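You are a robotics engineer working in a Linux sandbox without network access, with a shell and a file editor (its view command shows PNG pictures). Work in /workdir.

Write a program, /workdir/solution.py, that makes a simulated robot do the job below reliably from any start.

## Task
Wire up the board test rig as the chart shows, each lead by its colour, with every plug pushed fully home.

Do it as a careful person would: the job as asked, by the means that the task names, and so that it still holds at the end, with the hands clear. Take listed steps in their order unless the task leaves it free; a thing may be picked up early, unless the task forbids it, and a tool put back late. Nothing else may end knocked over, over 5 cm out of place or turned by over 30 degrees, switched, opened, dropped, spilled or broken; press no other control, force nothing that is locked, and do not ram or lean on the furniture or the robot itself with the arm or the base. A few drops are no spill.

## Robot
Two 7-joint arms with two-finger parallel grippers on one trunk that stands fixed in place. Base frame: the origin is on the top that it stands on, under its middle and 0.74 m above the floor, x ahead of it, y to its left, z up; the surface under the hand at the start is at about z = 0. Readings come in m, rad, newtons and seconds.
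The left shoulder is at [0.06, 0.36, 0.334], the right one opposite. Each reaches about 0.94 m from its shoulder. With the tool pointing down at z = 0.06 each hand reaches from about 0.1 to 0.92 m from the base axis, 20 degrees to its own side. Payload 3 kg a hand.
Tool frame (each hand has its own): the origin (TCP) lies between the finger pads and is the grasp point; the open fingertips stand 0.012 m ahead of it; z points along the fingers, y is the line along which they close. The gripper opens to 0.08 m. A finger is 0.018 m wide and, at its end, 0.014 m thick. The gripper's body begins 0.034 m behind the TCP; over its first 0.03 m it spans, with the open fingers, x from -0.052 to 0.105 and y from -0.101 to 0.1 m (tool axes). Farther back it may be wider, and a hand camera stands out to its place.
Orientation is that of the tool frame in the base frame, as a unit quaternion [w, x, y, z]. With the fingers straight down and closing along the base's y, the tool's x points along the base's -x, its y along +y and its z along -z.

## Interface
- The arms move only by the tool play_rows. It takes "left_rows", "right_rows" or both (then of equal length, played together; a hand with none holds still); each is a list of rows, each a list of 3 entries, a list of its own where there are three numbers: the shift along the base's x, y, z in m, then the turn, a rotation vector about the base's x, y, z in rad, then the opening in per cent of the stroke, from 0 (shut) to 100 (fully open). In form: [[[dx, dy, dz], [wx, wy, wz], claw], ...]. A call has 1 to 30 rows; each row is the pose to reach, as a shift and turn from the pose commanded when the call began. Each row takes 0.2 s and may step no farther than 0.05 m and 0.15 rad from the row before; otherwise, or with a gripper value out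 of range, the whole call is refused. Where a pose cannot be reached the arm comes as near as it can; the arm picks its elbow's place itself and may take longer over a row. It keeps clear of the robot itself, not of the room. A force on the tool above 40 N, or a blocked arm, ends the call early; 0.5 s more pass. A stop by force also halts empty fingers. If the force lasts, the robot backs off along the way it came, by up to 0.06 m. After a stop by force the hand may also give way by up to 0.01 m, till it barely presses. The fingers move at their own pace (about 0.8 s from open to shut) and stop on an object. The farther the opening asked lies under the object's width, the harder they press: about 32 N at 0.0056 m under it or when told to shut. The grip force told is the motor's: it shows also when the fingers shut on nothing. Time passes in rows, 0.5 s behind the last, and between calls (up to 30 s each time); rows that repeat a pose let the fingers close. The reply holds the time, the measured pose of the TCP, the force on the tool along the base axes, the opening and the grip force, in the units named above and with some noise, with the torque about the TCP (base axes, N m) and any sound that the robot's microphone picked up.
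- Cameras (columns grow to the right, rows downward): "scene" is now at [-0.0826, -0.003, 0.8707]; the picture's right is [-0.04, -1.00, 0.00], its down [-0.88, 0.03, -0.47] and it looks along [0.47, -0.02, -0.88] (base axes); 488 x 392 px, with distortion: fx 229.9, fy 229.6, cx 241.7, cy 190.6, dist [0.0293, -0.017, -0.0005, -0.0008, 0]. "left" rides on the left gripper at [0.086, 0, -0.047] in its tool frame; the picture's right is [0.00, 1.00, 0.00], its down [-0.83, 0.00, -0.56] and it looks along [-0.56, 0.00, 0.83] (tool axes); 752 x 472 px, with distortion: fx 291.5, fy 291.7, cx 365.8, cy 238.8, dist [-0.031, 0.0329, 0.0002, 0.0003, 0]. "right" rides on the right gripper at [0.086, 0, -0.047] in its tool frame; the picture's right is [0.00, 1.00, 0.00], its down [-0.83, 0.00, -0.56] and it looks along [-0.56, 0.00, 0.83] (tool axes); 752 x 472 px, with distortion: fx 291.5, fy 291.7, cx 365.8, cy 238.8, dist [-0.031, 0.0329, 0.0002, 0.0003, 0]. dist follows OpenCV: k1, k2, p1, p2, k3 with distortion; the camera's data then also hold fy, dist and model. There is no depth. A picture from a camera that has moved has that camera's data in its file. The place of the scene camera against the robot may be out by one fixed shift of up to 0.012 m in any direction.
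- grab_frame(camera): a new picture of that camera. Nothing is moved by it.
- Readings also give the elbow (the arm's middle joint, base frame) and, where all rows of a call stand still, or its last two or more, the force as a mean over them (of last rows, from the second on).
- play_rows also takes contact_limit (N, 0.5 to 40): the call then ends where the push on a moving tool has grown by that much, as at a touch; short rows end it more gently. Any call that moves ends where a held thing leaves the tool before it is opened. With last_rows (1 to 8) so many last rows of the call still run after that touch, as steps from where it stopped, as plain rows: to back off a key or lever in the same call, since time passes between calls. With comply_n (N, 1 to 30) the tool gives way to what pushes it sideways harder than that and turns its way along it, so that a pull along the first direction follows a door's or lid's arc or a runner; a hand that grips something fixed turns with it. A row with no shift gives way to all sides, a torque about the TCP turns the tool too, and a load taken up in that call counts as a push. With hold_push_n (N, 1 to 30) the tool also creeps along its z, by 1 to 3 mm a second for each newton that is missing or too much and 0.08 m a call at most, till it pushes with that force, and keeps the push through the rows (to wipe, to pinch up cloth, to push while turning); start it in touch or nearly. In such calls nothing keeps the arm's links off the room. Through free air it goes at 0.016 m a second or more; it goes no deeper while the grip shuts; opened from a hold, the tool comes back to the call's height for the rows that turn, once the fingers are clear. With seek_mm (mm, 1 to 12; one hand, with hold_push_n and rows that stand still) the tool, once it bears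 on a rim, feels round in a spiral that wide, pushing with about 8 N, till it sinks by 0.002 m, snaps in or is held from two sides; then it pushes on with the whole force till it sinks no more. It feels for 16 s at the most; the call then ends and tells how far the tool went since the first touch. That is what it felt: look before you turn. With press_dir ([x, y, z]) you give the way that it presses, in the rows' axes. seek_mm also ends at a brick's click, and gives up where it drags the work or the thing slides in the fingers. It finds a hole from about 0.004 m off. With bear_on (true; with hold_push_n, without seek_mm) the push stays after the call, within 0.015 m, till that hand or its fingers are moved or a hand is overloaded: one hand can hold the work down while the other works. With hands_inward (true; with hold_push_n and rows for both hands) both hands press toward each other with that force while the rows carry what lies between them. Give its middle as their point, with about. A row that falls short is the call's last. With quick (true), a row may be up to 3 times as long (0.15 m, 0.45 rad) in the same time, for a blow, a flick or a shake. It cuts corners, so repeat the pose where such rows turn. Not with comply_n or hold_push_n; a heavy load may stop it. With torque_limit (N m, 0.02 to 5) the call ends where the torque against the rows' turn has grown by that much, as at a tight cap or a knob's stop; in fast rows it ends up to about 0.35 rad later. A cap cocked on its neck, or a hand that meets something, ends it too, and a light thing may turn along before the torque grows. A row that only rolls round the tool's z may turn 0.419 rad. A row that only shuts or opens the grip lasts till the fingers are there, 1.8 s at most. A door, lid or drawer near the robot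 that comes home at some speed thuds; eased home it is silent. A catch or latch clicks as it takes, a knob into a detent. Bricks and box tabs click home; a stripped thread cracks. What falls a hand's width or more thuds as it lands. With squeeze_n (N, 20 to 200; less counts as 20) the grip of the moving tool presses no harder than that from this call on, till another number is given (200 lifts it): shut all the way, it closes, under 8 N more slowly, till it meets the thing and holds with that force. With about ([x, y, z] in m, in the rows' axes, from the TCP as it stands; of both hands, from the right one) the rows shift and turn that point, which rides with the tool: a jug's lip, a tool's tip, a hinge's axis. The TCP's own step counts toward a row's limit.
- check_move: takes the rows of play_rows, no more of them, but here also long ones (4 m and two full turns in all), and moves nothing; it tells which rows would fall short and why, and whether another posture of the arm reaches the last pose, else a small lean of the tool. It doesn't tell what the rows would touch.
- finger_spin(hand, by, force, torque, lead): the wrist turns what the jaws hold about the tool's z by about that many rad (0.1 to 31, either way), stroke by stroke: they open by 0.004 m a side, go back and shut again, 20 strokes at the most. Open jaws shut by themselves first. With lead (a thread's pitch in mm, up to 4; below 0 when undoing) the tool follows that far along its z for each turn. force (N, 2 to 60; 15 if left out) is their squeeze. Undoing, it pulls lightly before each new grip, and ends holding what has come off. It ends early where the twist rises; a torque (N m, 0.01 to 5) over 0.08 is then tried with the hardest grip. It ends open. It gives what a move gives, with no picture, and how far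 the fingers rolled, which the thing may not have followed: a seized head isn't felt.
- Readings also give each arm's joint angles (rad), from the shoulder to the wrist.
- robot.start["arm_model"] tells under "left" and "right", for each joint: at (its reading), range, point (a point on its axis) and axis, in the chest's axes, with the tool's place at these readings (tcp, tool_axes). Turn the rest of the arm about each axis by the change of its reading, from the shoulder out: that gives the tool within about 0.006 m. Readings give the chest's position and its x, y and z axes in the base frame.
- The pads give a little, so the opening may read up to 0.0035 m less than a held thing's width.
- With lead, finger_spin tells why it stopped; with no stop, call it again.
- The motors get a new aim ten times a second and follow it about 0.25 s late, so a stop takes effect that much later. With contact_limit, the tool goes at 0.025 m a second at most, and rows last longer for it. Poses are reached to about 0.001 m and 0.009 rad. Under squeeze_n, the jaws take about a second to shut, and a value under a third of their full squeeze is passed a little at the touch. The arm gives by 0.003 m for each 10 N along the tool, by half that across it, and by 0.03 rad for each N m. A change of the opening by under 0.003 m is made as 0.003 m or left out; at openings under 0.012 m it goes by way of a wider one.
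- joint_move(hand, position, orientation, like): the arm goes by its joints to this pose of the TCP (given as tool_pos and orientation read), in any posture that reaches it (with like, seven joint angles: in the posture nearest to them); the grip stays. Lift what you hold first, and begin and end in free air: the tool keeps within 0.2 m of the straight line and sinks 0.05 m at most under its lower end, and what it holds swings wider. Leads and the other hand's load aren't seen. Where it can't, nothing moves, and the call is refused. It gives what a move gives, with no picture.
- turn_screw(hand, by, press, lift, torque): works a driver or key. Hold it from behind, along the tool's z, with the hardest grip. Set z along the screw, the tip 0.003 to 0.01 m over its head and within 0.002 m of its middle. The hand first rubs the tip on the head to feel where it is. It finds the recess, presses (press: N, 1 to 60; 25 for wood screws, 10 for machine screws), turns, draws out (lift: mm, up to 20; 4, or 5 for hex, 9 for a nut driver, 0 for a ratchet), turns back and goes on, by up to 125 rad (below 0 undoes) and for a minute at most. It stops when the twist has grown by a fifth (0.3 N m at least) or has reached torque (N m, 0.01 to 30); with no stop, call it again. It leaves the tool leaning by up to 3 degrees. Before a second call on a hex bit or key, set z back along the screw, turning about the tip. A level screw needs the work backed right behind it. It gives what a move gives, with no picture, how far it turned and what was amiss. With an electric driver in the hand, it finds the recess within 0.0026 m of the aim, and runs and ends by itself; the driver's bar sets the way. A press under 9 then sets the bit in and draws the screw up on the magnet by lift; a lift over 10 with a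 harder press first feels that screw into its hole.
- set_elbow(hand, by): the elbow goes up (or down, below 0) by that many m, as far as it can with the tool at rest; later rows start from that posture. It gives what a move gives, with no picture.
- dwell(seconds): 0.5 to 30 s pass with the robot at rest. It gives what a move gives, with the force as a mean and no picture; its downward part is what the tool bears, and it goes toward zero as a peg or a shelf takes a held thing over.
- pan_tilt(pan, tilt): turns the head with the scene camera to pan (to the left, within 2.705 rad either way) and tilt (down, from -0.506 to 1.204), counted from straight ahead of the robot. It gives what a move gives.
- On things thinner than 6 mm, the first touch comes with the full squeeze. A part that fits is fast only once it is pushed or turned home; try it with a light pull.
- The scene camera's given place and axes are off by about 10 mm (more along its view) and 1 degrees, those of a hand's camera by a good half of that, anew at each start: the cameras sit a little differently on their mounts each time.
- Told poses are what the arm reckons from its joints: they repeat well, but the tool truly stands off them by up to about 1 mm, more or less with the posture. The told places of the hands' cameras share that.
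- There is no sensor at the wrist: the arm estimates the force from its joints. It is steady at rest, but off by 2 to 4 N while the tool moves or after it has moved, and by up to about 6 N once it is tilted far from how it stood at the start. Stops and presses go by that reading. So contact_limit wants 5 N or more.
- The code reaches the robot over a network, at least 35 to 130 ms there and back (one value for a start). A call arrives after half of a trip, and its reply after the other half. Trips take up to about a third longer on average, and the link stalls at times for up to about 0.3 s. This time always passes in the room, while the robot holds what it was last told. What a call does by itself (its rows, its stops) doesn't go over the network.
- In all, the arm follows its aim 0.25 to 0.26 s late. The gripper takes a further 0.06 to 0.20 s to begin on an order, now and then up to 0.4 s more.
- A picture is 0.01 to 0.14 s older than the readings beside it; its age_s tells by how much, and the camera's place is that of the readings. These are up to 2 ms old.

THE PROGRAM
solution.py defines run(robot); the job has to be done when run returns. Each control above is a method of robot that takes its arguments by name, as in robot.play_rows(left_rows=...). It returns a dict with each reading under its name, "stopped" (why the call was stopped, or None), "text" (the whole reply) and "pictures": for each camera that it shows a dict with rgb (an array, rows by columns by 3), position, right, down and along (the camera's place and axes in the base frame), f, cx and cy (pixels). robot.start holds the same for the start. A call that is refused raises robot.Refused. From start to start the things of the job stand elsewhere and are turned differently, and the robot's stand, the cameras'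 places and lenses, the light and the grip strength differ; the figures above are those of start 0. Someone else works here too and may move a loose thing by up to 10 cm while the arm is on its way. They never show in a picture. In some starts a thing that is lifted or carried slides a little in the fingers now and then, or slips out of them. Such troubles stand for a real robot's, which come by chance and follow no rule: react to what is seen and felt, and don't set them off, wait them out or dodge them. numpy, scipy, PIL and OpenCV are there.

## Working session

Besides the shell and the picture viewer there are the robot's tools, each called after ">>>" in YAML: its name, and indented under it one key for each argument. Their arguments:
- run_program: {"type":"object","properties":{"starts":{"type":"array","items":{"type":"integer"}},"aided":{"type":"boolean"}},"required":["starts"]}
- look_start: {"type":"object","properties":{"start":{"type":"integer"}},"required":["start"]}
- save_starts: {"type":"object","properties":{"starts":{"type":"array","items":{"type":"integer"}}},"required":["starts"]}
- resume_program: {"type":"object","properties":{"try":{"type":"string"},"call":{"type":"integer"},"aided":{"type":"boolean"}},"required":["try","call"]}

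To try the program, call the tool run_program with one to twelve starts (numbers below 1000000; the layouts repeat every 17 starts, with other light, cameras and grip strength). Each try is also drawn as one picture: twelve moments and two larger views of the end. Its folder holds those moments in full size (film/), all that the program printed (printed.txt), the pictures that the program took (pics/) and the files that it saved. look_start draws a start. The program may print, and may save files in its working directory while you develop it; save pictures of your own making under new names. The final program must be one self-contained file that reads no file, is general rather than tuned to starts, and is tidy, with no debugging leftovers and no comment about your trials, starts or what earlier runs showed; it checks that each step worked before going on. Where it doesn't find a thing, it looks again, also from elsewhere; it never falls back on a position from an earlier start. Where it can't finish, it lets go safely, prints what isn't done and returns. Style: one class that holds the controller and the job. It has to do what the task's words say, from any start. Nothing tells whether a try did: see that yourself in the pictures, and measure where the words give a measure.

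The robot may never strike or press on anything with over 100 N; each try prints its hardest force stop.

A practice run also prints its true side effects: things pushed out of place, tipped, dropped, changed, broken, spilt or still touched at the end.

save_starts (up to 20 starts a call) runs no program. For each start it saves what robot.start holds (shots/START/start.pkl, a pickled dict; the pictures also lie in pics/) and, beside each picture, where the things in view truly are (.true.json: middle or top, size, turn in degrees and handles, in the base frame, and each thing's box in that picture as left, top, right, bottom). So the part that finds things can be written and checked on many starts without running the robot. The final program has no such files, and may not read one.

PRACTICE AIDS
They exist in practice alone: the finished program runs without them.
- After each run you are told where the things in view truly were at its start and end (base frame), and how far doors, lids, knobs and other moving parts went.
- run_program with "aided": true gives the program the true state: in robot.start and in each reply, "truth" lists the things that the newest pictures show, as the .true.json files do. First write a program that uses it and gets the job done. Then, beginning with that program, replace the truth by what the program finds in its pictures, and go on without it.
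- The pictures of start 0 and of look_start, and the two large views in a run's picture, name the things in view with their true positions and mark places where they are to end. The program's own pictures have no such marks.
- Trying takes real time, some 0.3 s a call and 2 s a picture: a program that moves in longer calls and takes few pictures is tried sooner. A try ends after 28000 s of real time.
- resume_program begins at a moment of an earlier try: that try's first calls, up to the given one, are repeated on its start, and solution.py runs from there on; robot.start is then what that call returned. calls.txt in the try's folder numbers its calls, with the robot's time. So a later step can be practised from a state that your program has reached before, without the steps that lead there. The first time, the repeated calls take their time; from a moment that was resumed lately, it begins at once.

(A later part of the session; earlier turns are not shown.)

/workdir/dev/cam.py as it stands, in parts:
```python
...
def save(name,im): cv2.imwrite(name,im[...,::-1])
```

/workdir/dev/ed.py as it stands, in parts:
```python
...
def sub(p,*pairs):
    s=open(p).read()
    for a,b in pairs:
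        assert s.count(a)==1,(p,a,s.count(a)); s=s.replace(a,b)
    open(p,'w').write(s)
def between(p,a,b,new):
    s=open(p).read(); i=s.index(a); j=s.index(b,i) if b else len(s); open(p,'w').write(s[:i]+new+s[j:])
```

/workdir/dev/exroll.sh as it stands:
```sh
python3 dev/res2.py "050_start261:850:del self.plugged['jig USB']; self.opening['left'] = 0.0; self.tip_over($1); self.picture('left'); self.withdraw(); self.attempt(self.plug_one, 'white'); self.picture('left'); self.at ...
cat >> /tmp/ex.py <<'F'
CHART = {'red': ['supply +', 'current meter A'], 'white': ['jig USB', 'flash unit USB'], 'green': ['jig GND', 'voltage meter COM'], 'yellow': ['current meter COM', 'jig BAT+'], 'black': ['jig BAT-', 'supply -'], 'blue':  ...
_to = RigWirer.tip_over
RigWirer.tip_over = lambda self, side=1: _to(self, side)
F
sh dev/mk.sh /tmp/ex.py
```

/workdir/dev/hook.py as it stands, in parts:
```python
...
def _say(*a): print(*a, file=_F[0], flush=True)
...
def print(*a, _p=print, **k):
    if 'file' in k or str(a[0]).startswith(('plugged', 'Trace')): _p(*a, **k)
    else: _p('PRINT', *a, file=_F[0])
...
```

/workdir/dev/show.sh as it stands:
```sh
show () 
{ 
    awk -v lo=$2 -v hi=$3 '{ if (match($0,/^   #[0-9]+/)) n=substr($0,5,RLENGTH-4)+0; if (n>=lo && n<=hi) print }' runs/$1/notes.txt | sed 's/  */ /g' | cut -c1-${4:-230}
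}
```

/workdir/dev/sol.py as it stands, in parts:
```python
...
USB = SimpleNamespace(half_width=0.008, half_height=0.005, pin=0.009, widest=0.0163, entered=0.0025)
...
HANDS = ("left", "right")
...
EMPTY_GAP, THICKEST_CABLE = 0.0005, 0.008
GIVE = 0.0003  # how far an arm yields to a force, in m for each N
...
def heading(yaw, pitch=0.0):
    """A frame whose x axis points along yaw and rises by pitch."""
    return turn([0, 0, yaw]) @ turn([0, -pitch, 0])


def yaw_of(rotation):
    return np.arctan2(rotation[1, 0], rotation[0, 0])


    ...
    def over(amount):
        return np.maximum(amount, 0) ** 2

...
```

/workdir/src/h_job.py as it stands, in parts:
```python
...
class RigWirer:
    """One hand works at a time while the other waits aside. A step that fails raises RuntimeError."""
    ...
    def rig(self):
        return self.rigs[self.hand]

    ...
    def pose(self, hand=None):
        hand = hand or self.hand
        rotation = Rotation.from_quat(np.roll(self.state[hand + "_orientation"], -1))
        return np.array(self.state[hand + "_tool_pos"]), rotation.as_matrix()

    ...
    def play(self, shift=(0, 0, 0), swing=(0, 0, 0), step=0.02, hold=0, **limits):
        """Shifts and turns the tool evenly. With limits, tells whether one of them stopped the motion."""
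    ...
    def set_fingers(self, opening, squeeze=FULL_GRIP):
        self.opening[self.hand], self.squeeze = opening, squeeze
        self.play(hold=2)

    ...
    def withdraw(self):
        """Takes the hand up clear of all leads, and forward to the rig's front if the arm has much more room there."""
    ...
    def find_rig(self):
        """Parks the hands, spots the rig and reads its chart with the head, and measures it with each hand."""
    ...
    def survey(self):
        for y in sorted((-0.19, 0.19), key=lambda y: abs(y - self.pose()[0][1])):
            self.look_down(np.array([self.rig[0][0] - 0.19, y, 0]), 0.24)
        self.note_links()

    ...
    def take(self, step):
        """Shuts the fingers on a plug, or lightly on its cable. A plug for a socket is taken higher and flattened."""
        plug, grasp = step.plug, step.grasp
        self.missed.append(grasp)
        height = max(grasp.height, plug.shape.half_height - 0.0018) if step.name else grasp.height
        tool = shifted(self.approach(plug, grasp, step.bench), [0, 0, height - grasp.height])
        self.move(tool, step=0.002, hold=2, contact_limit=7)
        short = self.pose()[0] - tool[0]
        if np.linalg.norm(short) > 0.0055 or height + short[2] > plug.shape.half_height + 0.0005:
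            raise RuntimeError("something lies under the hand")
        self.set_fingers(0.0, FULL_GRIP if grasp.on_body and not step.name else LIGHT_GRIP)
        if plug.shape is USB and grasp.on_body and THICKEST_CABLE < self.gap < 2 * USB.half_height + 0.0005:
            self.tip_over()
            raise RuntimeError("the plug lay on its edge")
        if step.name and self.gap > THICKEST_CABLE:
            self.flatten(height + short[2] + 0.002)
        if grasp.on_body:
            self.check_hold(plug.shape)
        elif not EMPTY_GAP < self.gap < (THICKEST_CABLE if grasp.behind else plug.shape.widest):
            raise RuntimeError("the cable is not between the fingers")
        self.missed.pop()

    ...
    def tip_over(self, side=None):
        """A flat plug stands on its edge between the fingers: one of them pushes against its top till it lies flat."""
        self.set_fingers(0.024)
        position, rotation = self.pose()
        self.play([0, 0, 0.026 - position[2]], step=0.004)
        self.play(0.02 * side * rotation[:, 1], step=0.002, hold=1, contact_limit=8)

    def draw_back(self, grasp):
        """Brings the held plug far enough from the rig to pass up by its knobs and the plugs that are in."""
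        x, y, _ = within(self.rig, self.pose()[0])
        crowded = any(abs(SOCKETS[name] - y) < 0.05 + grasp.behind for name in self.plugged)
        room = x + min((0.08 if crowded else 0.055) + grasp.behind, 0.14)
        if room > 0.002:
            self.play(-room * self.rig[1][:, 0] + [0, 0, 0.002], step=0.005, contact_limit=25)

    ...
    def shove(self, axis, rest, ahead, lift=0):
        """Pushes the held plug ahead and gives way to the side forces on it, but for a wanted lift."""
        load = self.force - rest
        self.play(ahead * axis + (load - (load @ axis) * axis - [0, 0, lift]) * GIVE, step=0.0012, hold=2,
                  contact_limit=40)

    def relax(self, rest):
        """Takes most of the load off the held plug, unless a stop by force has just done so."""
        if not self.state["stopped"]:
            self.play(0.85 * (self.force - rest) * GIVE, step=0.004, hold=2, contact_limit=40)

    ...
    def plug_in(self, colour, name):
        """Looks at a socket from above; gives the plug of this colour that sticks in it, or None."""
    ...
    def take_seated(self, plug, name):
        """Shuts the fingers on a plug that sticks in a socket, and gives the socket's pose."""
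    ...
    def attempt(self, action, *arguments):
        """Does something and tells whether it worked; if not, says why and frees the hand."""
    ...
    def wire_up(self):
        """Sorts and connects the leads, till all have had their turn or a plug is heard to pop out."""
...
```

View /tmp/m.png

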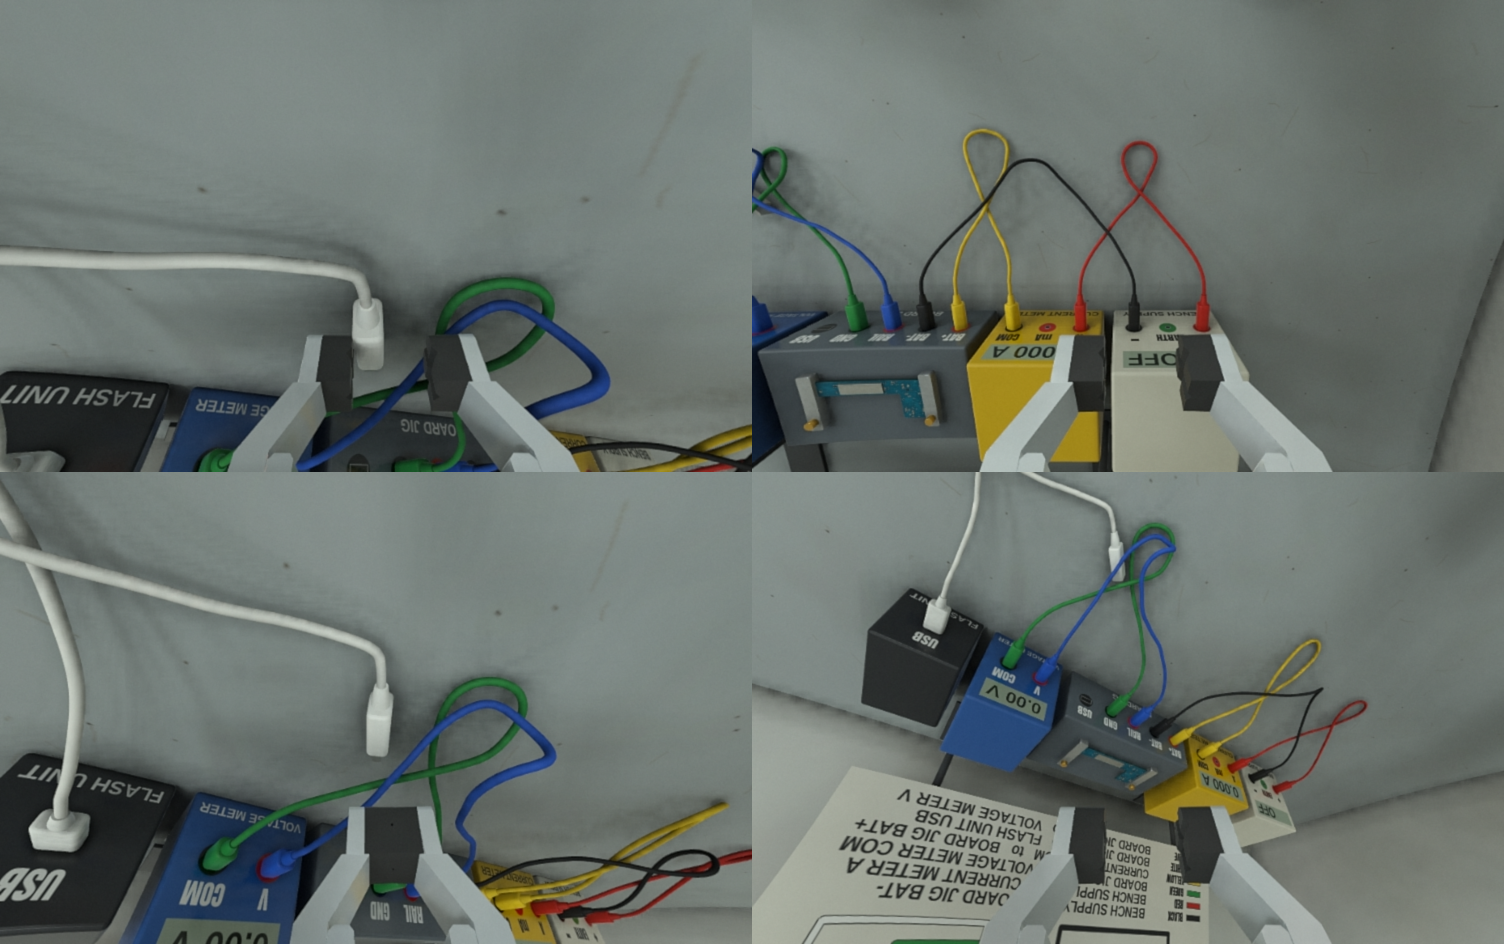

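```bash
cd /workdir; python3 - <<'E'
import sys; sys.path.insert(0,'/workdir/dev')
from ed import *
between('h_job.py','    def tip_over(','    def draw_back(','''    def tip_over(self, side=None):
        """A flat plug stands on its edge between the fingers: they shut above it, press on it and roll it over."""
        self.set_fingers(0.018)
        position, rotation = self.pose()
        ahead, aside, _ = heading(yaw_of(-rotation)).T
        self.play([0, 0, 0.036 - position[2]], step=0.004)
        self.opening[self.hand] = 0.0
        self.play(0.01 * ahead - 0.006 * side * aside, hold=4)
        self.play([0, 0, -0.012], step=0.002, contact_limit=6)
        self.play(0.024 * side * aside, step=0.001, hold=6, hold_push_n=12)

''')
E
sed -i "s/self.picture('left'); self.withdraw();/self.picture('left'); self.rise(0.06); self.picture('left'); self.withdraw(); self.loose['white'] = [laid_plug(np.array([0.335, -0.17, 0]))];/" dev/exroll.sh; sh dev/exroll.sh 1
```

```text
050_start261 resume call 850 clock 1696.9 left 12
```

>>> resume_program:
  try: "050_start261"
  call: 850
  aided: true

```text
start 261: the program ran to its end; ended at 1785 s after 58 calls; force stops 0; side effects: none; picture: runs/052_start261/film.png
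truly, at the start (base frame, m): black rig lead middle [0.25, 0.238, 0.003]; black test plug middle [0.346, 0.309, 0.006], turned -62.0 degrees; red rig lead middle [0.24, 0.177, 0.004]; red test plug middle [0.36, 0.179, 0.006], turned -98.0 degrees; red test plug middle [0.354, 0.138, 0.006], turned -99.0 degrees; green rig lead middle [0.26, 0.057, 0.003]; green test plug middle [0.372, 0.097, 0.006], turned -80.0 degrees; green test plug middle [0.379, 0.055, 0.006], turned -80.0 degrees; yellow rig lead middle [0.281, -0.091, 0.004]; yellow test plug middle [0.393, -0.044, 0.006], turned -81.0 degrees; yellow test plug middle [0.401, -0.085, 0.006], turned -77.0 degrees; white rig lead middle [0.27, -0.099, 0.004]; white test plug middle [0.379, -0.144, 0.005], turned -126.0 degrees; white test plug middle [0.355, -0.179, 0.005], turned -119.0 degrees; blue rig lead middle [0.312, -0.27, 0.003]; blue test plug middle [0.429, -0.246, 0.006], turned -89.0 degrees
truly, at the end (base frame, m): black rig lead middle [0.358, 0.132, 0.028]; black test plug middle [0.458, 0.018, 0.04], turned -90.0 degrees; red rig lead middle [0.355, 0.246, 0.021]; green rig lead middle [0.356, -0.123, 0.022]; green test plug middle [0.458, -0.185, 0.04], turned -90.0 degrees; green test plug middle [0.458, -0.054, 0.04], turned -90.0 degrees; yellow rig lead middle [0.347, 0.088, 0.026]; yellow test plug middle [0.458, 0.111, 0.04], turned 90.0 degrees; yellow test plug middle [0.458, 0.054, 0.04], turned 90.0 degrees; white rig lead middle [0.331, -0.26, 0.015]; white test plug middle [0.455, -0.257, 0.04], turned -90.0 degrees; white test plug middle [0.329, -0.146, 0.008], turned -46.0 degrees; blue rig lead middle [0.355, -0.108, 0.034]; blue test plug middle [0.458, -0.149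, 0.04], turned -90.0 degrees; blue test plug middle [0.458, -0.018, 0.04], turned -90.0 degrees
Trace ^^^^^^^^^^^^^^^^^
  File "solution.py", line 1903, in attempt
    action(*arguments)
    ~~~~~~^^^^^^^^^^^^
  File "solution.py", line 1755, in plug_one
    bench = self.locate(colour)
  File "solution.py", line 2032, in g
    try: r = f(*a, **k)
             ~^^^^^^^^^
  File "solution.py", line 1442, in locate
    raise LookupError("no loose plug was found")
LookupError: no loose plug was found

plugged 11 t 1784.9 calls 58
```

```bash
cd /workdir; cat > dev/m4.py <<'E'
import sys,glob,re
from PIL import Image
g=sorted(glob.glob('/workdir/runs/%s/pics/*.png'%sys.argv[1]),key=lambda f:int(re.search(r'/(\d+)_[a-z]+\.png',f).group(1)))
g=[g[int(k)] for k in sys.argv[2:]]
W=Image.new('RGB',(752*2,472*((len(g)+1)//2)))
for k,f in enumerate(g): W.paste(Image.open(f),(752*(k%2),472*(k//2)))
W.save('/tmp/m.png'); print([f[-14:] for f in g])
E
. dev/show.sh; show 052_start261 0 14 190;  python3 dev/m4.py 052_start261 0 1 2 3
```

```text
 #1 play_ l t1698 [0. 0. 0.] -> [ 333.2 -175.8 14.9] F [-0.8 -1.5 0.1] g18.5 q 
 #2 play_ l t1700 [ 0. 0. 21.1] -> [ 333.7 -175.3 35.8] F [-0.4 -0.6 -1.6] g18.5 q 
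 #3 play_ l t1702 [11.7 -0.2 0. ] -> [ 345.2 -175.8 36.2] F [-2. -0.9 -0.1] g0.0 q 
 #4 play_ l t1703 [ 0. 0. -12.] -> [ 345.3 -176. 30.9] F [-1.6 -0.6 0. ] g0.0 q STOP stopped in row 5 (left hand): the force on the tool changed by as much as was asked; the commanded pose n
 #5 play_ l t1710 [-12.1 20.8 0. ] -> [ 336.2 -156.5 24.6] F [-1. -4.6 11.2] g0.0 q 
 #6 PIC
 #7 play_ l t1712 [ 0. 0. 35.4] -> [ 335.7 -153.5 54. ] F [-0.6 -0.9 -1.8] g0.0 q [ 1.6 0.6 -0.5 2.1 0.1 0.5 1.7] 
 #8 PIC
 #9 play_ l t1721 [ 0. 0. 196.] -> [ 336. -153.9 250. ] F [-1.1 0. -2.2] g0.0 q [ 1.7 0.2 -0.6 2. -0.1 0.9 1.7] 
> locate (white)
 #10 joint l t1723 -> [ 400. -170. 149.7] F [ 0.1 0.2 -0.4] g0.0 q [ 1.2 0.6 -0.3 1.7 0.5 1.2 0.6] 
 #11 PIC
= look_down 
 #12 joint l t1726 -> [387.7 -23.6 182.6] F [-0.5 -1.1 -1.9] g0.0 q [ 1.9 0.5 -1.1 2.1 0.7 1.2 0.3] 
 #13 joint l t1727 -> [380.5 48.8 198.8] F [ 0.8 -0.4 -3.2] g0.0 q [ 2.1 0.6 -1.5 2.3 0.8 1.3 0.1] 
 #14 joint l t1728 -> [369.2 194.9 232. ] F [ 0.6 -1. -3. ] g0.0 q [ 2.2 0.9 -1.9 2.5 0.8 1.5 -0.3] 
['s/922_left.png', 's/924_left.png', 's/927_left.png', 's/932_left.png']
```

View /tmp/m.png

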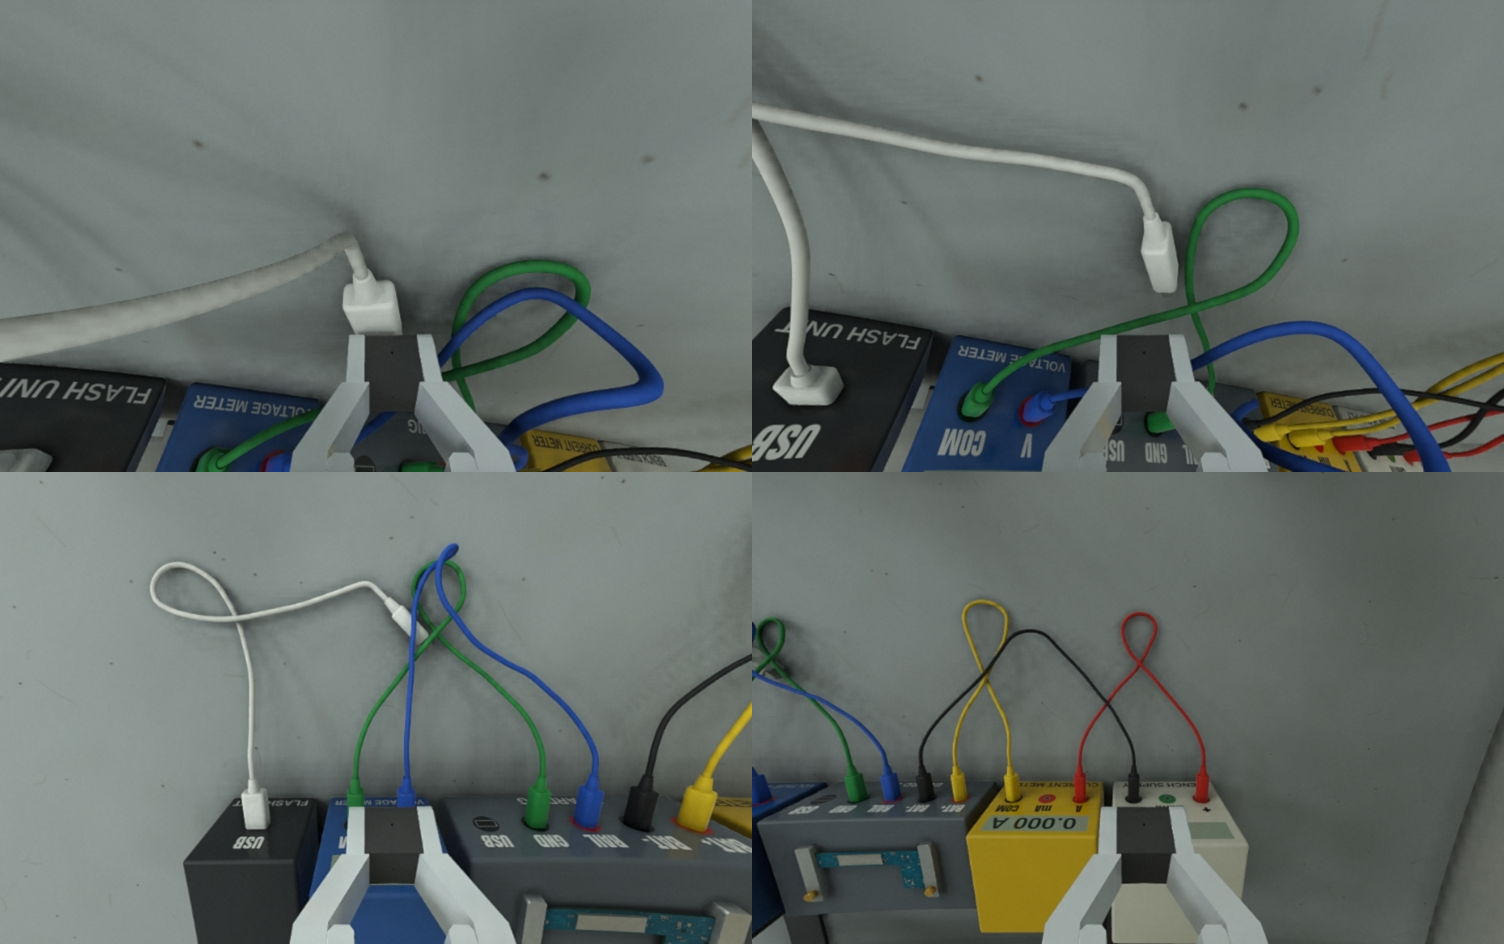

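```bash
cd /workdir; python3 - <<'E'
import sys; sys.path.insert(0,'/workdir/dev')
from ed import *
between('h_job.py','    def tip_over(','    def draw_back(','')
sub('h_job.py',('''        if plug.shape is USB and grasp.on_body and THICKEST_CABLE < self.gap < 2 * USB.half_height + 0.0005:
            self.tip_over()
            raise RuntimeError("the plug lay on its edge")
''',''))
E
cat > /tmp/ex.py <<'E'

import inspect as _ins, textwrap as _tw
def _seat(self, shape, axis, rest):
    start, push = self.pose()[0], (rest - self.force) @ axis
    _say('> seat forced regrip', push)
    if push > 5:
        self.relax(rest)
        self.set_fingers(2 * shape.half_width + 0.004)
        self.set_fingers(0.0)
    for _ in range(6):
        missing = np.clip(push + 11, 26, 33) - (rest - self.force) @ axis
        if missing < 2.5 or (self.pose()[0] - start) @ axis > 0.0035:
            break
        self.shove(axis, rest, missing * GIVE)
    self.relax(rest)
RigWirer.seat = _seat
def _tug(self, name, by):
    plug = self.plug_in(self.plugged[name], name)
    self.take_seated(plug, name); start = self.pose()[0]; rest = self.force
    for _ in range(16):
        self.play(-0.001 * self.rig[1][:, 0], hold=2, contact_limit=40)
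        if np.linalg.norm(self.pose()[0] - start) > by: break
    self.relax(rest); self.held = None
    self.set_fingers(0.024); self.withdraw()
def _run(self):
    for self.hand in HANDS: self.attempt(self.unfold)
    self.find_rig()
    self.survey()
    colour = 'white' if int(self.robot.start['left_tool_pos'][0] * 1e4) % 2 else 'green'
    self.wiring = {colour: self.wiring[colour]}
    self.wire_up()
    self.attempt(self.inspect)
    for name, by in zip(list(self.plugged), (0.0025, 0.0055)): _tug(self, name, by)
    for _ in range(3):
        self.wire_up()
        if self.attempt(self.inspect): break
    name = list(self.plugged)[0]; del self.plugged[name]; self.doubtful.add(name)
    self.wire_up(); self.attempt(self.inspect)
RigWirer.run = _run
E
sh dev/mk.sh /tmp/ex.py
```

```text
(no output)
```

>>> run_program:
  starts: [268,271,272,277]
  aided: true

```text
start 268: the program ran to its end; ended at 407 s after 220 calls; force stops 0; side effects: none; picture: runs/053_start268/film.png
truly, at the start (base frame, m): black rig lead middle [0.257, 0.333, 0.003]; black test plug middle [0.375, 0.313, 0.006], turned -110.0 degrees; black test plug middle [0.36, 0.273, 0.006], turned -110.0 degrees; red rig lead middle [0.247, 0.13, 0.003]; red test plug middle [0.355, 0.183, 0.006], turned -74.0 degrees; red test plug middle [0.367, 0.143, 0.006], turned -74.0 degrees; green rig lead middle [0.304, 0.063, 0.003]; green test plug middle [0.423, 0.073, 0.006], turned -95.0 degrees; green test plug middle [0.419, 0.031, 0.006], turned -95.0 degrees; yellow rig lead middle [0.249, -0.004, 0.003]; yellow test plug middle [0.366, -0.035, 0.006], turned -115.0 degrees; yellow test plug middle [0.348, -0.073, 0.006], turned -115.0 degrees; white rig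 lead middle [0.326, -0.114, 0.002]; white test plug middle [0.441, -0.134, 0.005], turned -110.0 degrees; white test plug middle [0.427, -0.173, 0.005], turned -110.0 degrees; blue rig lead middle [0.254, -0.33, 0.003]
truly, at the end (base frame, m): black rig lead middle [0.257, 0.333, 0.003]; black test plug middle [0.375, 0.313, 0.006], turned -110.0 degrees; black test plug middle [0.36, 0.273, 0.006], turned -110.0 degrees; red rig lead middle [0.247, 0.13, 0.003]; red test plug middle [0.355, 0.183, 0.006], turned -74.0 degrees; red test plug middle [0.367, 0.143, 0.006], turned -74.0 degrees; green rig lead middle [0.356, -0.118, 0.021]; green test plug middle [0.458, -0.185, 0.04], turned -90.0 degrees; green test plug middle [0.458, -0.054, 0.04], turned -90.0 degrees; yellow rig lead middle [0.249, -0.005, 0.003]; yellow test plug middle [0.366, -0.035, 0.006], turned -115.0 degrees; yellow test plug middle [0.348, -0.073, 0.006], turned -115.0 degrees; white rig lead middle [0.325, -0.115, 0.002]; white test plug middle [0.441, -0.134, 0.005], turned -110.0 degrees; white test plug middle [0.427, -0.173, 0.005], turned -110.0 degrees; blue rig lead middle [0.254, -0.33, 0.003]
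plugged 2 t 406.7 calls 220

start 271: the program ran to its end; ended at 417 s after 225 calls; force stops 0; side effects: none; picture: runs/053_start271/film.png
truly, at the start (base frame, m): black rig lead middle [0.24, 0.087, 0.003]; black test plug middle [0.322, 0.173, 0.006], turned -54.0 degrees; black test plug middle [0.347, 0.14, 0.006], turned -54.0 degrees; red rig lead middle [0.268, 0.0, 0.003]; red test plug middle [0.361, 0.076, 0.006], turned -61.0 degrees; red test plug middle [0.382, 0.04, 0.006], turned -61.0 degrees; green rig lead middle [0.257, -0.081, 0.003]; green test plug middle [0.354, -0.011, 0.006], turned -64.0 degrees; green test plug middle [0.372, -0.049, 0.006], turned -64.0 degrees; yellow rig lead middle [0.321, -0.162, 0.003]; yellow test plug middle [0.431, -0.114, 0.006], turned -76.0 degrees; yellow test plug middle [0.441, -0.155, 0.006], turned -76.0 degrees; white rig lead middle [0.263, -0.238, 0.002]; white test plug middle [0.38, -0.247, 0.005], turned -104.0 degrees; white test plug middle [0.369, -0.287, 0.005], turned -104.0 degrees; blue rig lead middle [0.321, -0.332, 0.003]
truly, at the end (base frame, m): black rig lead middle [0.24, 0.087, 0.003]; black test plug middle [0.322, 0.173, 0.006], turned -54.0 degrees; black test plug middle [0.347, 0.14, 0.006], turned -54.0 degrees; red rig lead middle [0.268, 0.0, 0.003]; red test plug middle [0.361, 0.076, 0.006], turned -61.0 degrees; red test plug middle [0.382, 0.04, 0.006], turned -61.0 degrees; green rig lead middle [0.356, -0.219, 0.022]; green test plug middle [0.458, -0.285, 0.04], turned -90.0 degrees; green test plug middle [0.458, -0.154, 0.04], turned -90.0 degrees; yellow rig lead middle [0.321, -0.162, 0.003]; yellow test plug middle [0.431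, -0.114, 0.006], turned -76.0 degrees; yellow test plug middle [0.441, -0.155, 0.006], turned -76.0 degrees; white rig lead middle [0.263, -0.238, 0.002]; white test plug middle [0.38, -0.247, 0.005], turned -104.0 degrees; white test plug middle [0.369, -0.287, 0.005], turned -104.0 degrees; blue rig lead middle [0.321, -0.332, 0.003]
plugged 2 t 416.7 calls 225

start 272: the program ran to its end; ended at 474 s after 259 calls; force stops 0; side effects: none; picture: runs/053_start272/film.png
truly, at the start (base frame, m): black rig lead middle [0.313, 0.361, 0.003]; black test plug middle [0.429, 0.333, 0.006], turned -114.0 degrees; black test plug middle [0.412, 0.295, 0.006], turned -114.0 degrees; red rig lead middle [0.297, 0.137, 0.003]; red test plug middle [0.388, 0.215, 0.006], turned -59.0 degrees; red test plug middle [0.409, 0.179, 0.006], turned -59.0 degrees; green rig lead middle [0.249, -0.031, 0.003]; green test plug middle [0.336, 0.053, 0.006], turned -58.0 degrees; green test plug middle [0.356, 0.018, 0.006], turned -55.0 degrees; yellow rig lead middle [0.249, -0.067, 0.003]; yellow test plug middle [0.37, -0.033, 0.006], turned -76.0 degrees; yellow test plug middle [0.363, -0.068, 0.006], turned -82.0 degrees; white rig lead middle [0.317, -0.169, 0.002]; white test plug middle [0.423, -0.118, 0.005], turned -75.0 degrees; white test plug middle [0.434, -0.158, 0.005], turned -75.0 degrees; blue rig lead middle [0.246, -0.308, 0.003]
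truly, at the end (base frame, m): black rig lead middle [0.313, 0.361, 0.003]; black test plug middle [0.429, 0.333, 0.006], turned -114.0 degrees; black test plug middle [0.412, 0.295, 0.006], turned -114.0 degrees; red rig lead middle [0.297, 0.137, 0.003]; red test plug middle [0.388, 0.215, 0.006], turned -59.0 degrees; red test plug middle [0.409, 0.179, 0.006], turned -59.0 degrees; green rig lead middle [0.249, -0.031, 0.003]; green test plug middle [0.336, 0.053, 0.006], turned -58.0 degrees; green test plug middle [0.356, 0.018, 0.006], turned -55.0 degrees; yellow rig lead middle [0.249, -0.067, 0.003]; yellow test plug middle [0.37, -0.033, 0.006], turned -76.0 degrees; yellow test plug middle [0.363, -0.068, 0.006], turned -82.0 degrees; white rig lead middle [0.349, -0.172, 0.02]; white test plug middle [0.455, -0.09, 0.04], turned -90.0 degrees; white test plug middle [0.455, -0.257, 0.04], turned -90.0 degrees; blue test plug middle [0.269, -0.189, 0.006], turned -20.0 degrees
plugged 2 t 473.8 calls 259

start 277: the program ran to its end; ended at 515 s after 252 calls; force stops 0; side effects: none; picture: runs/053_start277/film.png
truly, at the start (base frame, m): black rig lead middle [0.28, 0.311, 0.003]; black test plug middle [0.395, 0.278, 0.006], turned -116.0 degrees; red rig lead middle [0.218, 0.153, 0.003]; green rig lead middle [0.305, 0.1, 0.002]; green test plug middle [0.414, 0.155, 0.006], turned -82.0 degrees; green test plug middle [0.42, 0.113, 0.006], turned -82.0 degrees; yellow rig lead middle [0.317, -0.01, 0.003]; yellow test plug middle [0.412, 0.065, 0.006], turned -62.0 degrees; yellow test plug middle [0.431, 0.028, 0.006], turned -62.0 degrees; white rig lead middle [0.309, -0.129, 0.002]; white test plug middle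 [0.427, -0.134, 0.005], turned -102.0 degrees; white test plug middle [0.418, -0.175, 0.005], turned -102.0 degrees; blue rig lead middle [0.264, -0.314, 0.003]; blue test plug middle [0.383, -0.304, 0.006], turned -75.0 degrees
truly, at the end (base frame, m): black rig lead middle [0.28, 0.311, 0.003]; black test plug middle [0.395, 0.278, 0.006], turned -116.0 degrees; black test plug middle [0.377, 0.24, 0.006], turned -116.0 degrees; red rig lead middle [0.218, 0.153, 0.003]; red test plug middle [0.335, 0.183, 0.006], turned -86.0 degrees; red test plug middle [0.338, 0.141, 0.006], turned -86.0 degrees; green rig lead middle [0.305, 0.1, 0.002]; green test plug middle [0.414, 0.155, 0.006], turned -82.0 degrees; green test plug middle [0.42, 0.113, 0.006], turned -82.0 degrees; yellow rig lead middle [0.317, -0.01, 0.003]; yellow test plug middle [0.412, 0.065, 0.006], turned -62.0 degrees; yellow test plug middle [0.431, 0.028, 0.006], turned -62.0 degrees; white rig lead middle [0.339, -0.175, 0.002]; white test plug middle [0.447, -0.088, 0.005], turned -58.0 degrees; white test plug middle [0.446, -0.251, 0.005], turned -110.0 degrees; blue test plug middle [0.373, -0.263, 0.006], turned -75.0 degrees
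Trace Traceback (most recent call last):
  File "solution.py", line 2043, in run
    try: w.run()
         ~~~~~^^
  File "solution.py", line 2083, in _run
    name = list(self.plugged)[0]; del self.plugged[name]; self.doubtful.add(name)
           ~~~~~~~~~~~~~~~~~~^^^
IndexError: list index out of range

plugged 0 t 515.1 calls 252
```

```bash
cd /workdir; for s in 268 271 272 277; do echo == $s; grep -n "PRINT\|plug_at_socket\|^> reseat\|^> inspect\|pop\|snap" runs/053_start$s/notes.txt | sed 's/  */ /g' | cut -c1-140; done
```

```text
== 268
118: #75 play_ r t146 [ 2.1 -0.3 0.1] -> [448.4 -54.4 51.6] F [-10.7 -1.1 3.6] g10.8 q snap 
173: #112 play_ r t215 [1.5 0.1 0.1] -> [ 449.6 -185.4 51.7] F [-20.5 -0.1 3.1] g10.7 q snap 
185:> inspect ()
190:= plug_at_socket <green [ 456.6 -185.4 39.9] yaw -1 c0.97 out -1.6>
194:= plug_at_socket <green [456.9 -54.8 40. ] yaw 0 c0.95 out -1.1>
198:= plug_at_socket <green [457. -54.7 40. ] yaw -0 c0.94 out -1.3>
216:= plug_at_socket <green [ 456.6 -185.5 39.9] yaw -0 c0.97 out -1.6>
233:> inspect ()
237:= plug_at_socket <green [ 450.1 -185.2 39.7] yaw -1 c1.00 out 4.9>
241:= plug_at_socket <green [ 449.5 -185.7 39.7] yaw -0 c1.00 out 5.5>
245:= plug_at_socket <green [453.3 -54.9 40. ] yaw -1 c0.98 out 2.5>
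247:PRINT Trouble: the plug does not seem to be home in voltage meter COM, jig GND
250:> reseat (green, jig GND)
254:= plug_at_socket <green [453.4 -54.3 40. ] yaw -1 c0.98 out 2.3>
268:> reseat (green, voltage meter COM)
272:= plug_at_socket <green [ 449.5 -185.4 39.9] yaw -1 c1.00 out 5.5>
276:= plug_at_socket <green [ 449.5 -185.4 39.6] yaw -1 c1.00 out 5.5>
293:> inspect ()
297:= plug_at_socket <green [ 456.6 -185.5 39.9] yaw -0 c0.98 out -1.6>
301:= plug_at_socket <green [457.2 -54.4 40. ] yaw -0 c0.95 out -1.4>
302:> reseat (green, jig GND)
306:= plug_at_socket <green [457. -54.6 39.9] yaw -0 c0.94 out -1.3>
320:> inspect ()
324:= plug_at_socket <green [ 456.5 -185.6 39.9] yaw -0 c1.00 out -1.5>
328:= plug_at_socket <green [457.1 -54.6 40.2] yaw -0 c0.94 out -1.3>
== 271
123: #80 play_ r t158 [ 4.7 -0.1 1.2] -> [ 451.1 -154. 51.8] F [-18.1 -0.8 1.5] g10.8 q snap 
178: #116 play_ r t226 [2.9 0.5 0.5] -> [ 450.3 -285. 51.6] F [-18.8 0.3 2.4] g10.8 q snap 
188:> inspect ()
192:= plug_at_socket <green [ 458. -285.1 40. ] yaw -0 c1.00 out -1.1>
196:= plug_at_socket <green [ 459.1 -154.6 40.2] yaw 0 c0.94 out -1.8>
200:= plug_at_socket <green [ 458.1 -154.1 40.2] yaw -0 c0.95 out -0.8>
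219:= plug_at_socket <green [ 457.9 -284.9 39.9] yaw -0 c0.98 out -0.9>
237:> inspect ()
242:= plug_at_socket <green [ 450.2 -284.2 39.9] yaw -2 c1.00 out 6.8>
246:= plug_at_socket <green [ 450.1 -284. 39.8] yaw -2 c1.00 out 6.9>
250:= plug_at_socket <green [ 454.8 -154.1 40.2] yaw -0 c0.98 out 2.4>
252:PRINT Trouble: the plug does not seem to be home in voltage meter COM, jig GND
255:> reseat (green, jig GND)
259:= plug_at_socket <green [ 455. -154. 40.1] yaw 0 c0.98 out 2.2>
273:> reseat (green, voltage meter COM)
277:= plug_at_socket <green [ 450.3 -284.8 39.9] yaw -2 c1.00 out 6.7>
281:= plug_at_socket <green [ 449.9 -283.8 39.8] yaw -3 c1.00 out 7.0>
299:> inspect ()
304:= plug_at_socket <green [ 457.9 -284.8 39.9] yaw -0 c0.98 out -0.9>
308:= plug_at_socket <green [ 458.3 -153.9 40.2] yaw -0 c0.95 out -1.1>
309:> reseat (green, jig GND)
313:= plug_at_socket <green [ 458.5 -154.1 40.2] yaw -0 c0.94 out -1.3>
326:> inspect ()
330:= plug_at_socket <green [ 458.3 -284.5 40. ] yaw -0 c0.97 out -1.3>
334:= plug_at_socket <green [ 458.6 -154. 40.1] yaw -0 c0.95 out -1.4>
== 272
119: #76 play_ r t151 [ 7. -0.2 -0.2] -> [447.7 -89.2 52.6] F [-15.3 -2.7 3. ] g14.5 q snap 
171: #110 play_ r t210 [7. 0.3 0.6] -> [ 446.7 -256.9 52.9] F [-11.1 0.6 1. ] g14.8 q snap 
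181:> inspect ()
186:= plug_at_socket <white [ 456.6 -257.2 39.8] yaw -1 c1.00 out 0.0>
190:= plug_at_socket <white [457. -90.2 40. ] yaw 0 c1.00 out -0.2>
194:= plug_at_socket <white [456.5 -90.6 39.8] yaw 0 c1.00 out 0.3>
213:= plug_at_socket <white [ 456.7 -257.4 39.8] yaw -1 c1.00 out -0.1>
226: #155 play_ r t285 [-1. 0. -0.] -> [ 442.2 -257.4 50.4] F [1.4 0.2 1. ] g15.1 q pop 
230:> inspect ()
234:= plug_at_socket <white [ 448.2 -253.8 39. ] yaw -8 c1.00 out 8.5>
238:= plug_at_socket <white [ 451. -253.9 39.5] yaw -5 c0.66 out 5.7>
242:= plug_at_socket <white [453.4 -90.6 40.6] yaw 0 c1.00 out 3.4>
244:PRINT Trouble: the plug does not seem to be home in flash unit USB, jig USB
247:> reseat (white, jig USB)
251:= plug_at_socket <white [453.5 -90.3 40. ] yaw -0 c1.00 out 3.3>
265:> reseat (white, flash unit USB)
270:= plug_at_socket <white [ 448.8 -254. 39.1] yaw -8 c1.00 out 7.9>
274:= plug_at_socket <white [ 451. -254.1 39.2] yaw -7 c0.80 out 5.6>
281:PRINT Trouble: the plug is not between the fingers
284:> reseat (white, flash unit USB)
288:= plug_at_socket <white [ 455.6 -254.5 39.7] yaw -8 c0.72 out 1.1>
295:PRINT Trouble: the plug is not between the fingers
298:> reseat (white, flash unit USB)
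302:= plug_at_socket None
306:= plug_at_socket None
310:= plug_at_socket None
352: #228 play_ r t419 [ 7.2 -0.2 0.2] -> [ 447.9 -257.1 54.3] F [-13.4 1.6 0.1] g14.5 q snap 
362:> inspect ()
367:= plug_at_socket <white [ 456.6 -257.8 39.9] yaw -0 c1.00 out -0.0>
371:= plug_at_socket <white [456.4 -90.6 40. ] yaw 1 c1.00 out 0.4>
372:> reseat (white, jig USB)
376:= plug_at_socket <white [456.4 -90.5 39.8] yaw 0 c1.00 out 0.4>
390:> inspect ()
395:= plug_at_socket <white [ 456.7 -257.5 39.8] yaw -1 c1.00 out -0.1>
399:= plug_at_socket <white [456.4 -90.1 39.8] yaw -1 c1.00 out 0.4>
== 277
118: #75 play_ r t153 [ 7. -0.1 0. ] -> [448.4 -88. 53.2] F [-14.5 -1.4 3.6] g14.8 q snap 
169: #108 play_ r t211 [ 6.7 -0.2 0.1] -> [ 449.8 -256.4 51.9] F [-10.9 0.3 -0.6] g14.8 q snap 
180:> inspect ()
185:= plug_at_socket <white [ 456.9 -256.7 39.6] yaw -1 c1.00 out 0.2>
189:= plug_at_socket <white [456.3 -89.5 40. ] yaw -0 c0.98 out 0.5>
193:= plug_at_socket <white [456.3 -89.3 39.7] yaw -0 c1.00 out 0.5>
207: #138 play_ r t258 [-1. -0. -0.] -> [441.5 -90. 51.7] F [6.5 2. 1.1] g15.2 q pop 
215:= plug_at_socket <white [ 457. -256.8 39.7] yaw -1 c1.00 out 0.1>
228: #157 play_ r t292 [-1. -0. -0.] -> [ 442.6 -256.8 49.6] F [ 1.5 0.3 -0.4] g14.8 q pop 
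232:> inspect ()
236:= plug_at_socket <white [ 455.1 -253.3 39.7] yaw -8 c0.65 out 2.1>
240:= plug_at_socket None
244:= plug_at_socket None
248:= plug_at_socket None
250:PRINT Trouble: the plug does not seem to be home in flash unit USB, jig USB
253:> reseat (white, flash unit USB)
257:= plug_at_socket <white [ 455.4 -253.6 39.7] yaw -10 c0.74 out 1.9>
264:PRINT Trouble: the plug is not between the fingers
267:> reseat (white, flash unit USB)
271:= plug_at_socket <white [ 455.7 -253.5 39.7] yaw -9 c0.69 out 1.6>
278:PRINT Trouble: the plug is not between the fingers
281:> reseat (white, flash unit USB)
285:= plug_at_socket <white [ 455.9 -253.8 39.7] yaw -8 c0.65 out 1.3>
292:PRINT Trouble: the plug is not between the fingers
295:> reseat (white, flash unit USB)
300:= plug_at_socket <white [ 456. -253.9 39.7] yaw -9 c0.69 out 1.2>
307:PRINT Trouble: the plug is not between the fingers
310:> reseat (white, flash unit USB)
314:= plug_at_socket <white [ 452. -253.7 39.5] yaw -10 c0.72 out 5.3>
318:= plug_at_socket <white [ 456.3 -253.6 39.9] yaw -5 c0.55 out 0.8>
325:PRINT Trouble: the plug is not between the fingers
328:> reseat (white, flash unit USB)
332:= plug_at_socket <white [ 456.2 -254.2 39.8] yaw -8 c0.69 out 1.0>
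339:PRINT Trouble: the plug is not between the fingers
342:> reseat (white, flash unit USB)
346:= plug_at_socket <white [ 456.1 -255. 39.6] yaw -7 c0.68 out 1.1>
353:PRINT Trouble: the plug is not between the fingers
356:> reseat (white, flash unit USB)
360:= plug_at_socket <white [ 456.2 -255. 39.7] yaw -7 c0.68 out 0.9>
367:PRINT Trouble: the plug is not between the fingers
370:> reseat (white, flash unit USB)
374:= plug_at_socket <white [ 456.3 -255. 39.7] yaw -7 c0.65 out 0.9>
381:PRINT Trouble: the plug is not between the fingers
384:> reseat (white, flash unit USB)
388:= plug_at_socket <white [ 456.2 -254.8 39.7] yaw -7 c0.65 out 1.0>
395:PRINT Trouble: the plug is not between the fingers
398:PRINT Trouble with the white lead: its plug cannot be brought home
399:> inspect ()
```

```bash
cd /workdir; cat dev/viz.py | head -60; cat src/d_cam.py | head -40
```

```text
import sys; sys.path.insert(0,'/workdir/dev')
from sol import *
def crop(view,share,pose,shape,size=240,half=None,text=''):
    c=project(view,place(pose,[-0.014,0,0])); d=within(view.pose,place(pose,[-0.014,0,0]))[2]
    half=half or 0.03*291/d; k=size/(2*half)
    M=np.array([[-k,0,size/2+k*c[0]],[0,-k,size/2+k*c[1]]])
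    a=cv2.warpAffine(view.rgb,M,(size,size),flags=cv2.INTER_CUBIC); a=np.clip(a*(120/max(np.median(view.rgb),40)),0,255).astype(np.uint8)
    b=cv2.warpAffine((share*255).astype(np.uint8),M,(size,size),flags=cv2.INTER_LINEAR); b=np.dstack([b]*3)
    pts,_=outline(view,pose,shape)
    for p in np.r_[project(view,place(pose,pts)),project(view,place(pose,[[shape.pin,0,0]]))]:
        q=M@np.r_[p,1]
        cv2.circle(b,(int(q[0]*8),int(q[1]*8)),8,(255,0,255),-1,cv2.LINE_AA,3); cv2.circle(a,(int(q[0]*8),int(q[1]*8)),4,(0,255,255),-1,cv2.LINE_AA,3)
    cv2.putText(a,text,(2,12),0,0.4,(255,0,255),1)
    return np.hstack([a,b])
def sheet(ims,cols,out='/tmp/m.png'):
    H=max(i.shape[0] for i in ims);W=max(i.shape[1] for i in ims)
    M=np.zeros((H*((len(ims)+cols-1)//cols),W*cols,3),np.uint8)
    for k,im in enumerate(ims): M[k//cols*H:k//cols*H+im.shape[0],k%cols*W:k%cols*W+im.shape[1]]=im
    cv2.imwrite(out,M[...,::-1])
import pickle,glob,os
np.set_printoptions(precision=1,suppress=True,linewidth=200)
def load(run):
    d=glob.glob(f'/workdir/runs/{run}')[0]; D=pickle.load(open(d+'/log.pkl','rb'))
    files=[f for f in sorted(glob.glob(d+'/pics/*.png'),key=lambda f:int(os.path.basename(f).split('_')[0])) if not os.path.basename(f).startswith('000')]
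    pics=[l for l in D['log'] if l['f']=='pic']; D['file']={p['n']:f for p,f in zip(pics,files)}; D['pics']={p['n']:p for p in pics}
    return D
def getview(D,n):
    p=D['pics'][n]; pic=dict(p['pic'],rgb=cv2.imread(D['file'][n])[...,::-1].copy()); h=p['cam']
    return make_view(pic,D['nominal'][h],D['error'][h]) if h!='scene' else make_view(pic)
def getbench(D,n,plugged=()):
    rig=D['rigs'][D['pics'][n]['cam']]; return bench_map(getview(D,n),rig,plugged),rig

# ---------------------------------------------------------------- cameras

def told_pose(picture):
    axes = np.array([picture["right"], picture["down"], picture["along"]], float).T
    return np.array(picture["position"], float), Rotation.from_matrix(axes).as_matrix()


def make_view(picture, nominal=(np.zeros(3), np.eye(3)), error=np.zeros(6)):
    """A picture with the poses of its camera and of the tool that carries it at nominal, off by error."""
    told = told_pose(picture)
    lens = np.array([[picture["f"], 0, picture["cx"]], [0, picture["fy"], picture["cy"]], [0, 0, 1]])
    return SimpleNamespace(rgb=picture["rgb"], lens=lens, dist=np.array(picture["dist"], float),
                           pose=compose(told, (error[:3], turn(error[3:]))), tool=compose(told, invert(nominal)))


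def project(view, points):
    local = within(view.pose, points)
    x, y = np.moveaxis(np.clip(local[..., :2] / np.maximum(local[..., 2:], 1e-4), -3, 3), -1, 0)
    k1, k2, p1, p2, k3 = view.dist
    r2 = np.minimum(x * x + y * y, 3.0)
    gain = 1 + r2 * (k1 + r2 * (k2 + r2 * k3))
    u = x * gain + 2 * p1 * x * y + p2 * (r2 + 2 * x * x)
    v = y * gain + 2 * p2 * x * y + p1 * (r2 + 2 * y * y)
    return np.stack([u, v], -1) * np.diag(view.lens)[:2] + view.lens[:2, 2]


def in_picture(view, pixels, margin=2):
    return ((pixels > margin) & (pixels < np.array(view.rgb.shape[1::-1]) - 1 - margin)).all(-1)


def sample(image, pixels, how=cv2.INTER_LINEAR):
    return cv2.remap(image, pixels.astype(np.float32), None, how, borderMode=cv2.BORDER_REPLICATE)


def plane_grid(corner, across, down, width, height):
    return corner + np.arange(width)[None, :, None] * across + np.arange(height)[:, None, None] * down


def colour_score(rgb, grey, colour):
```

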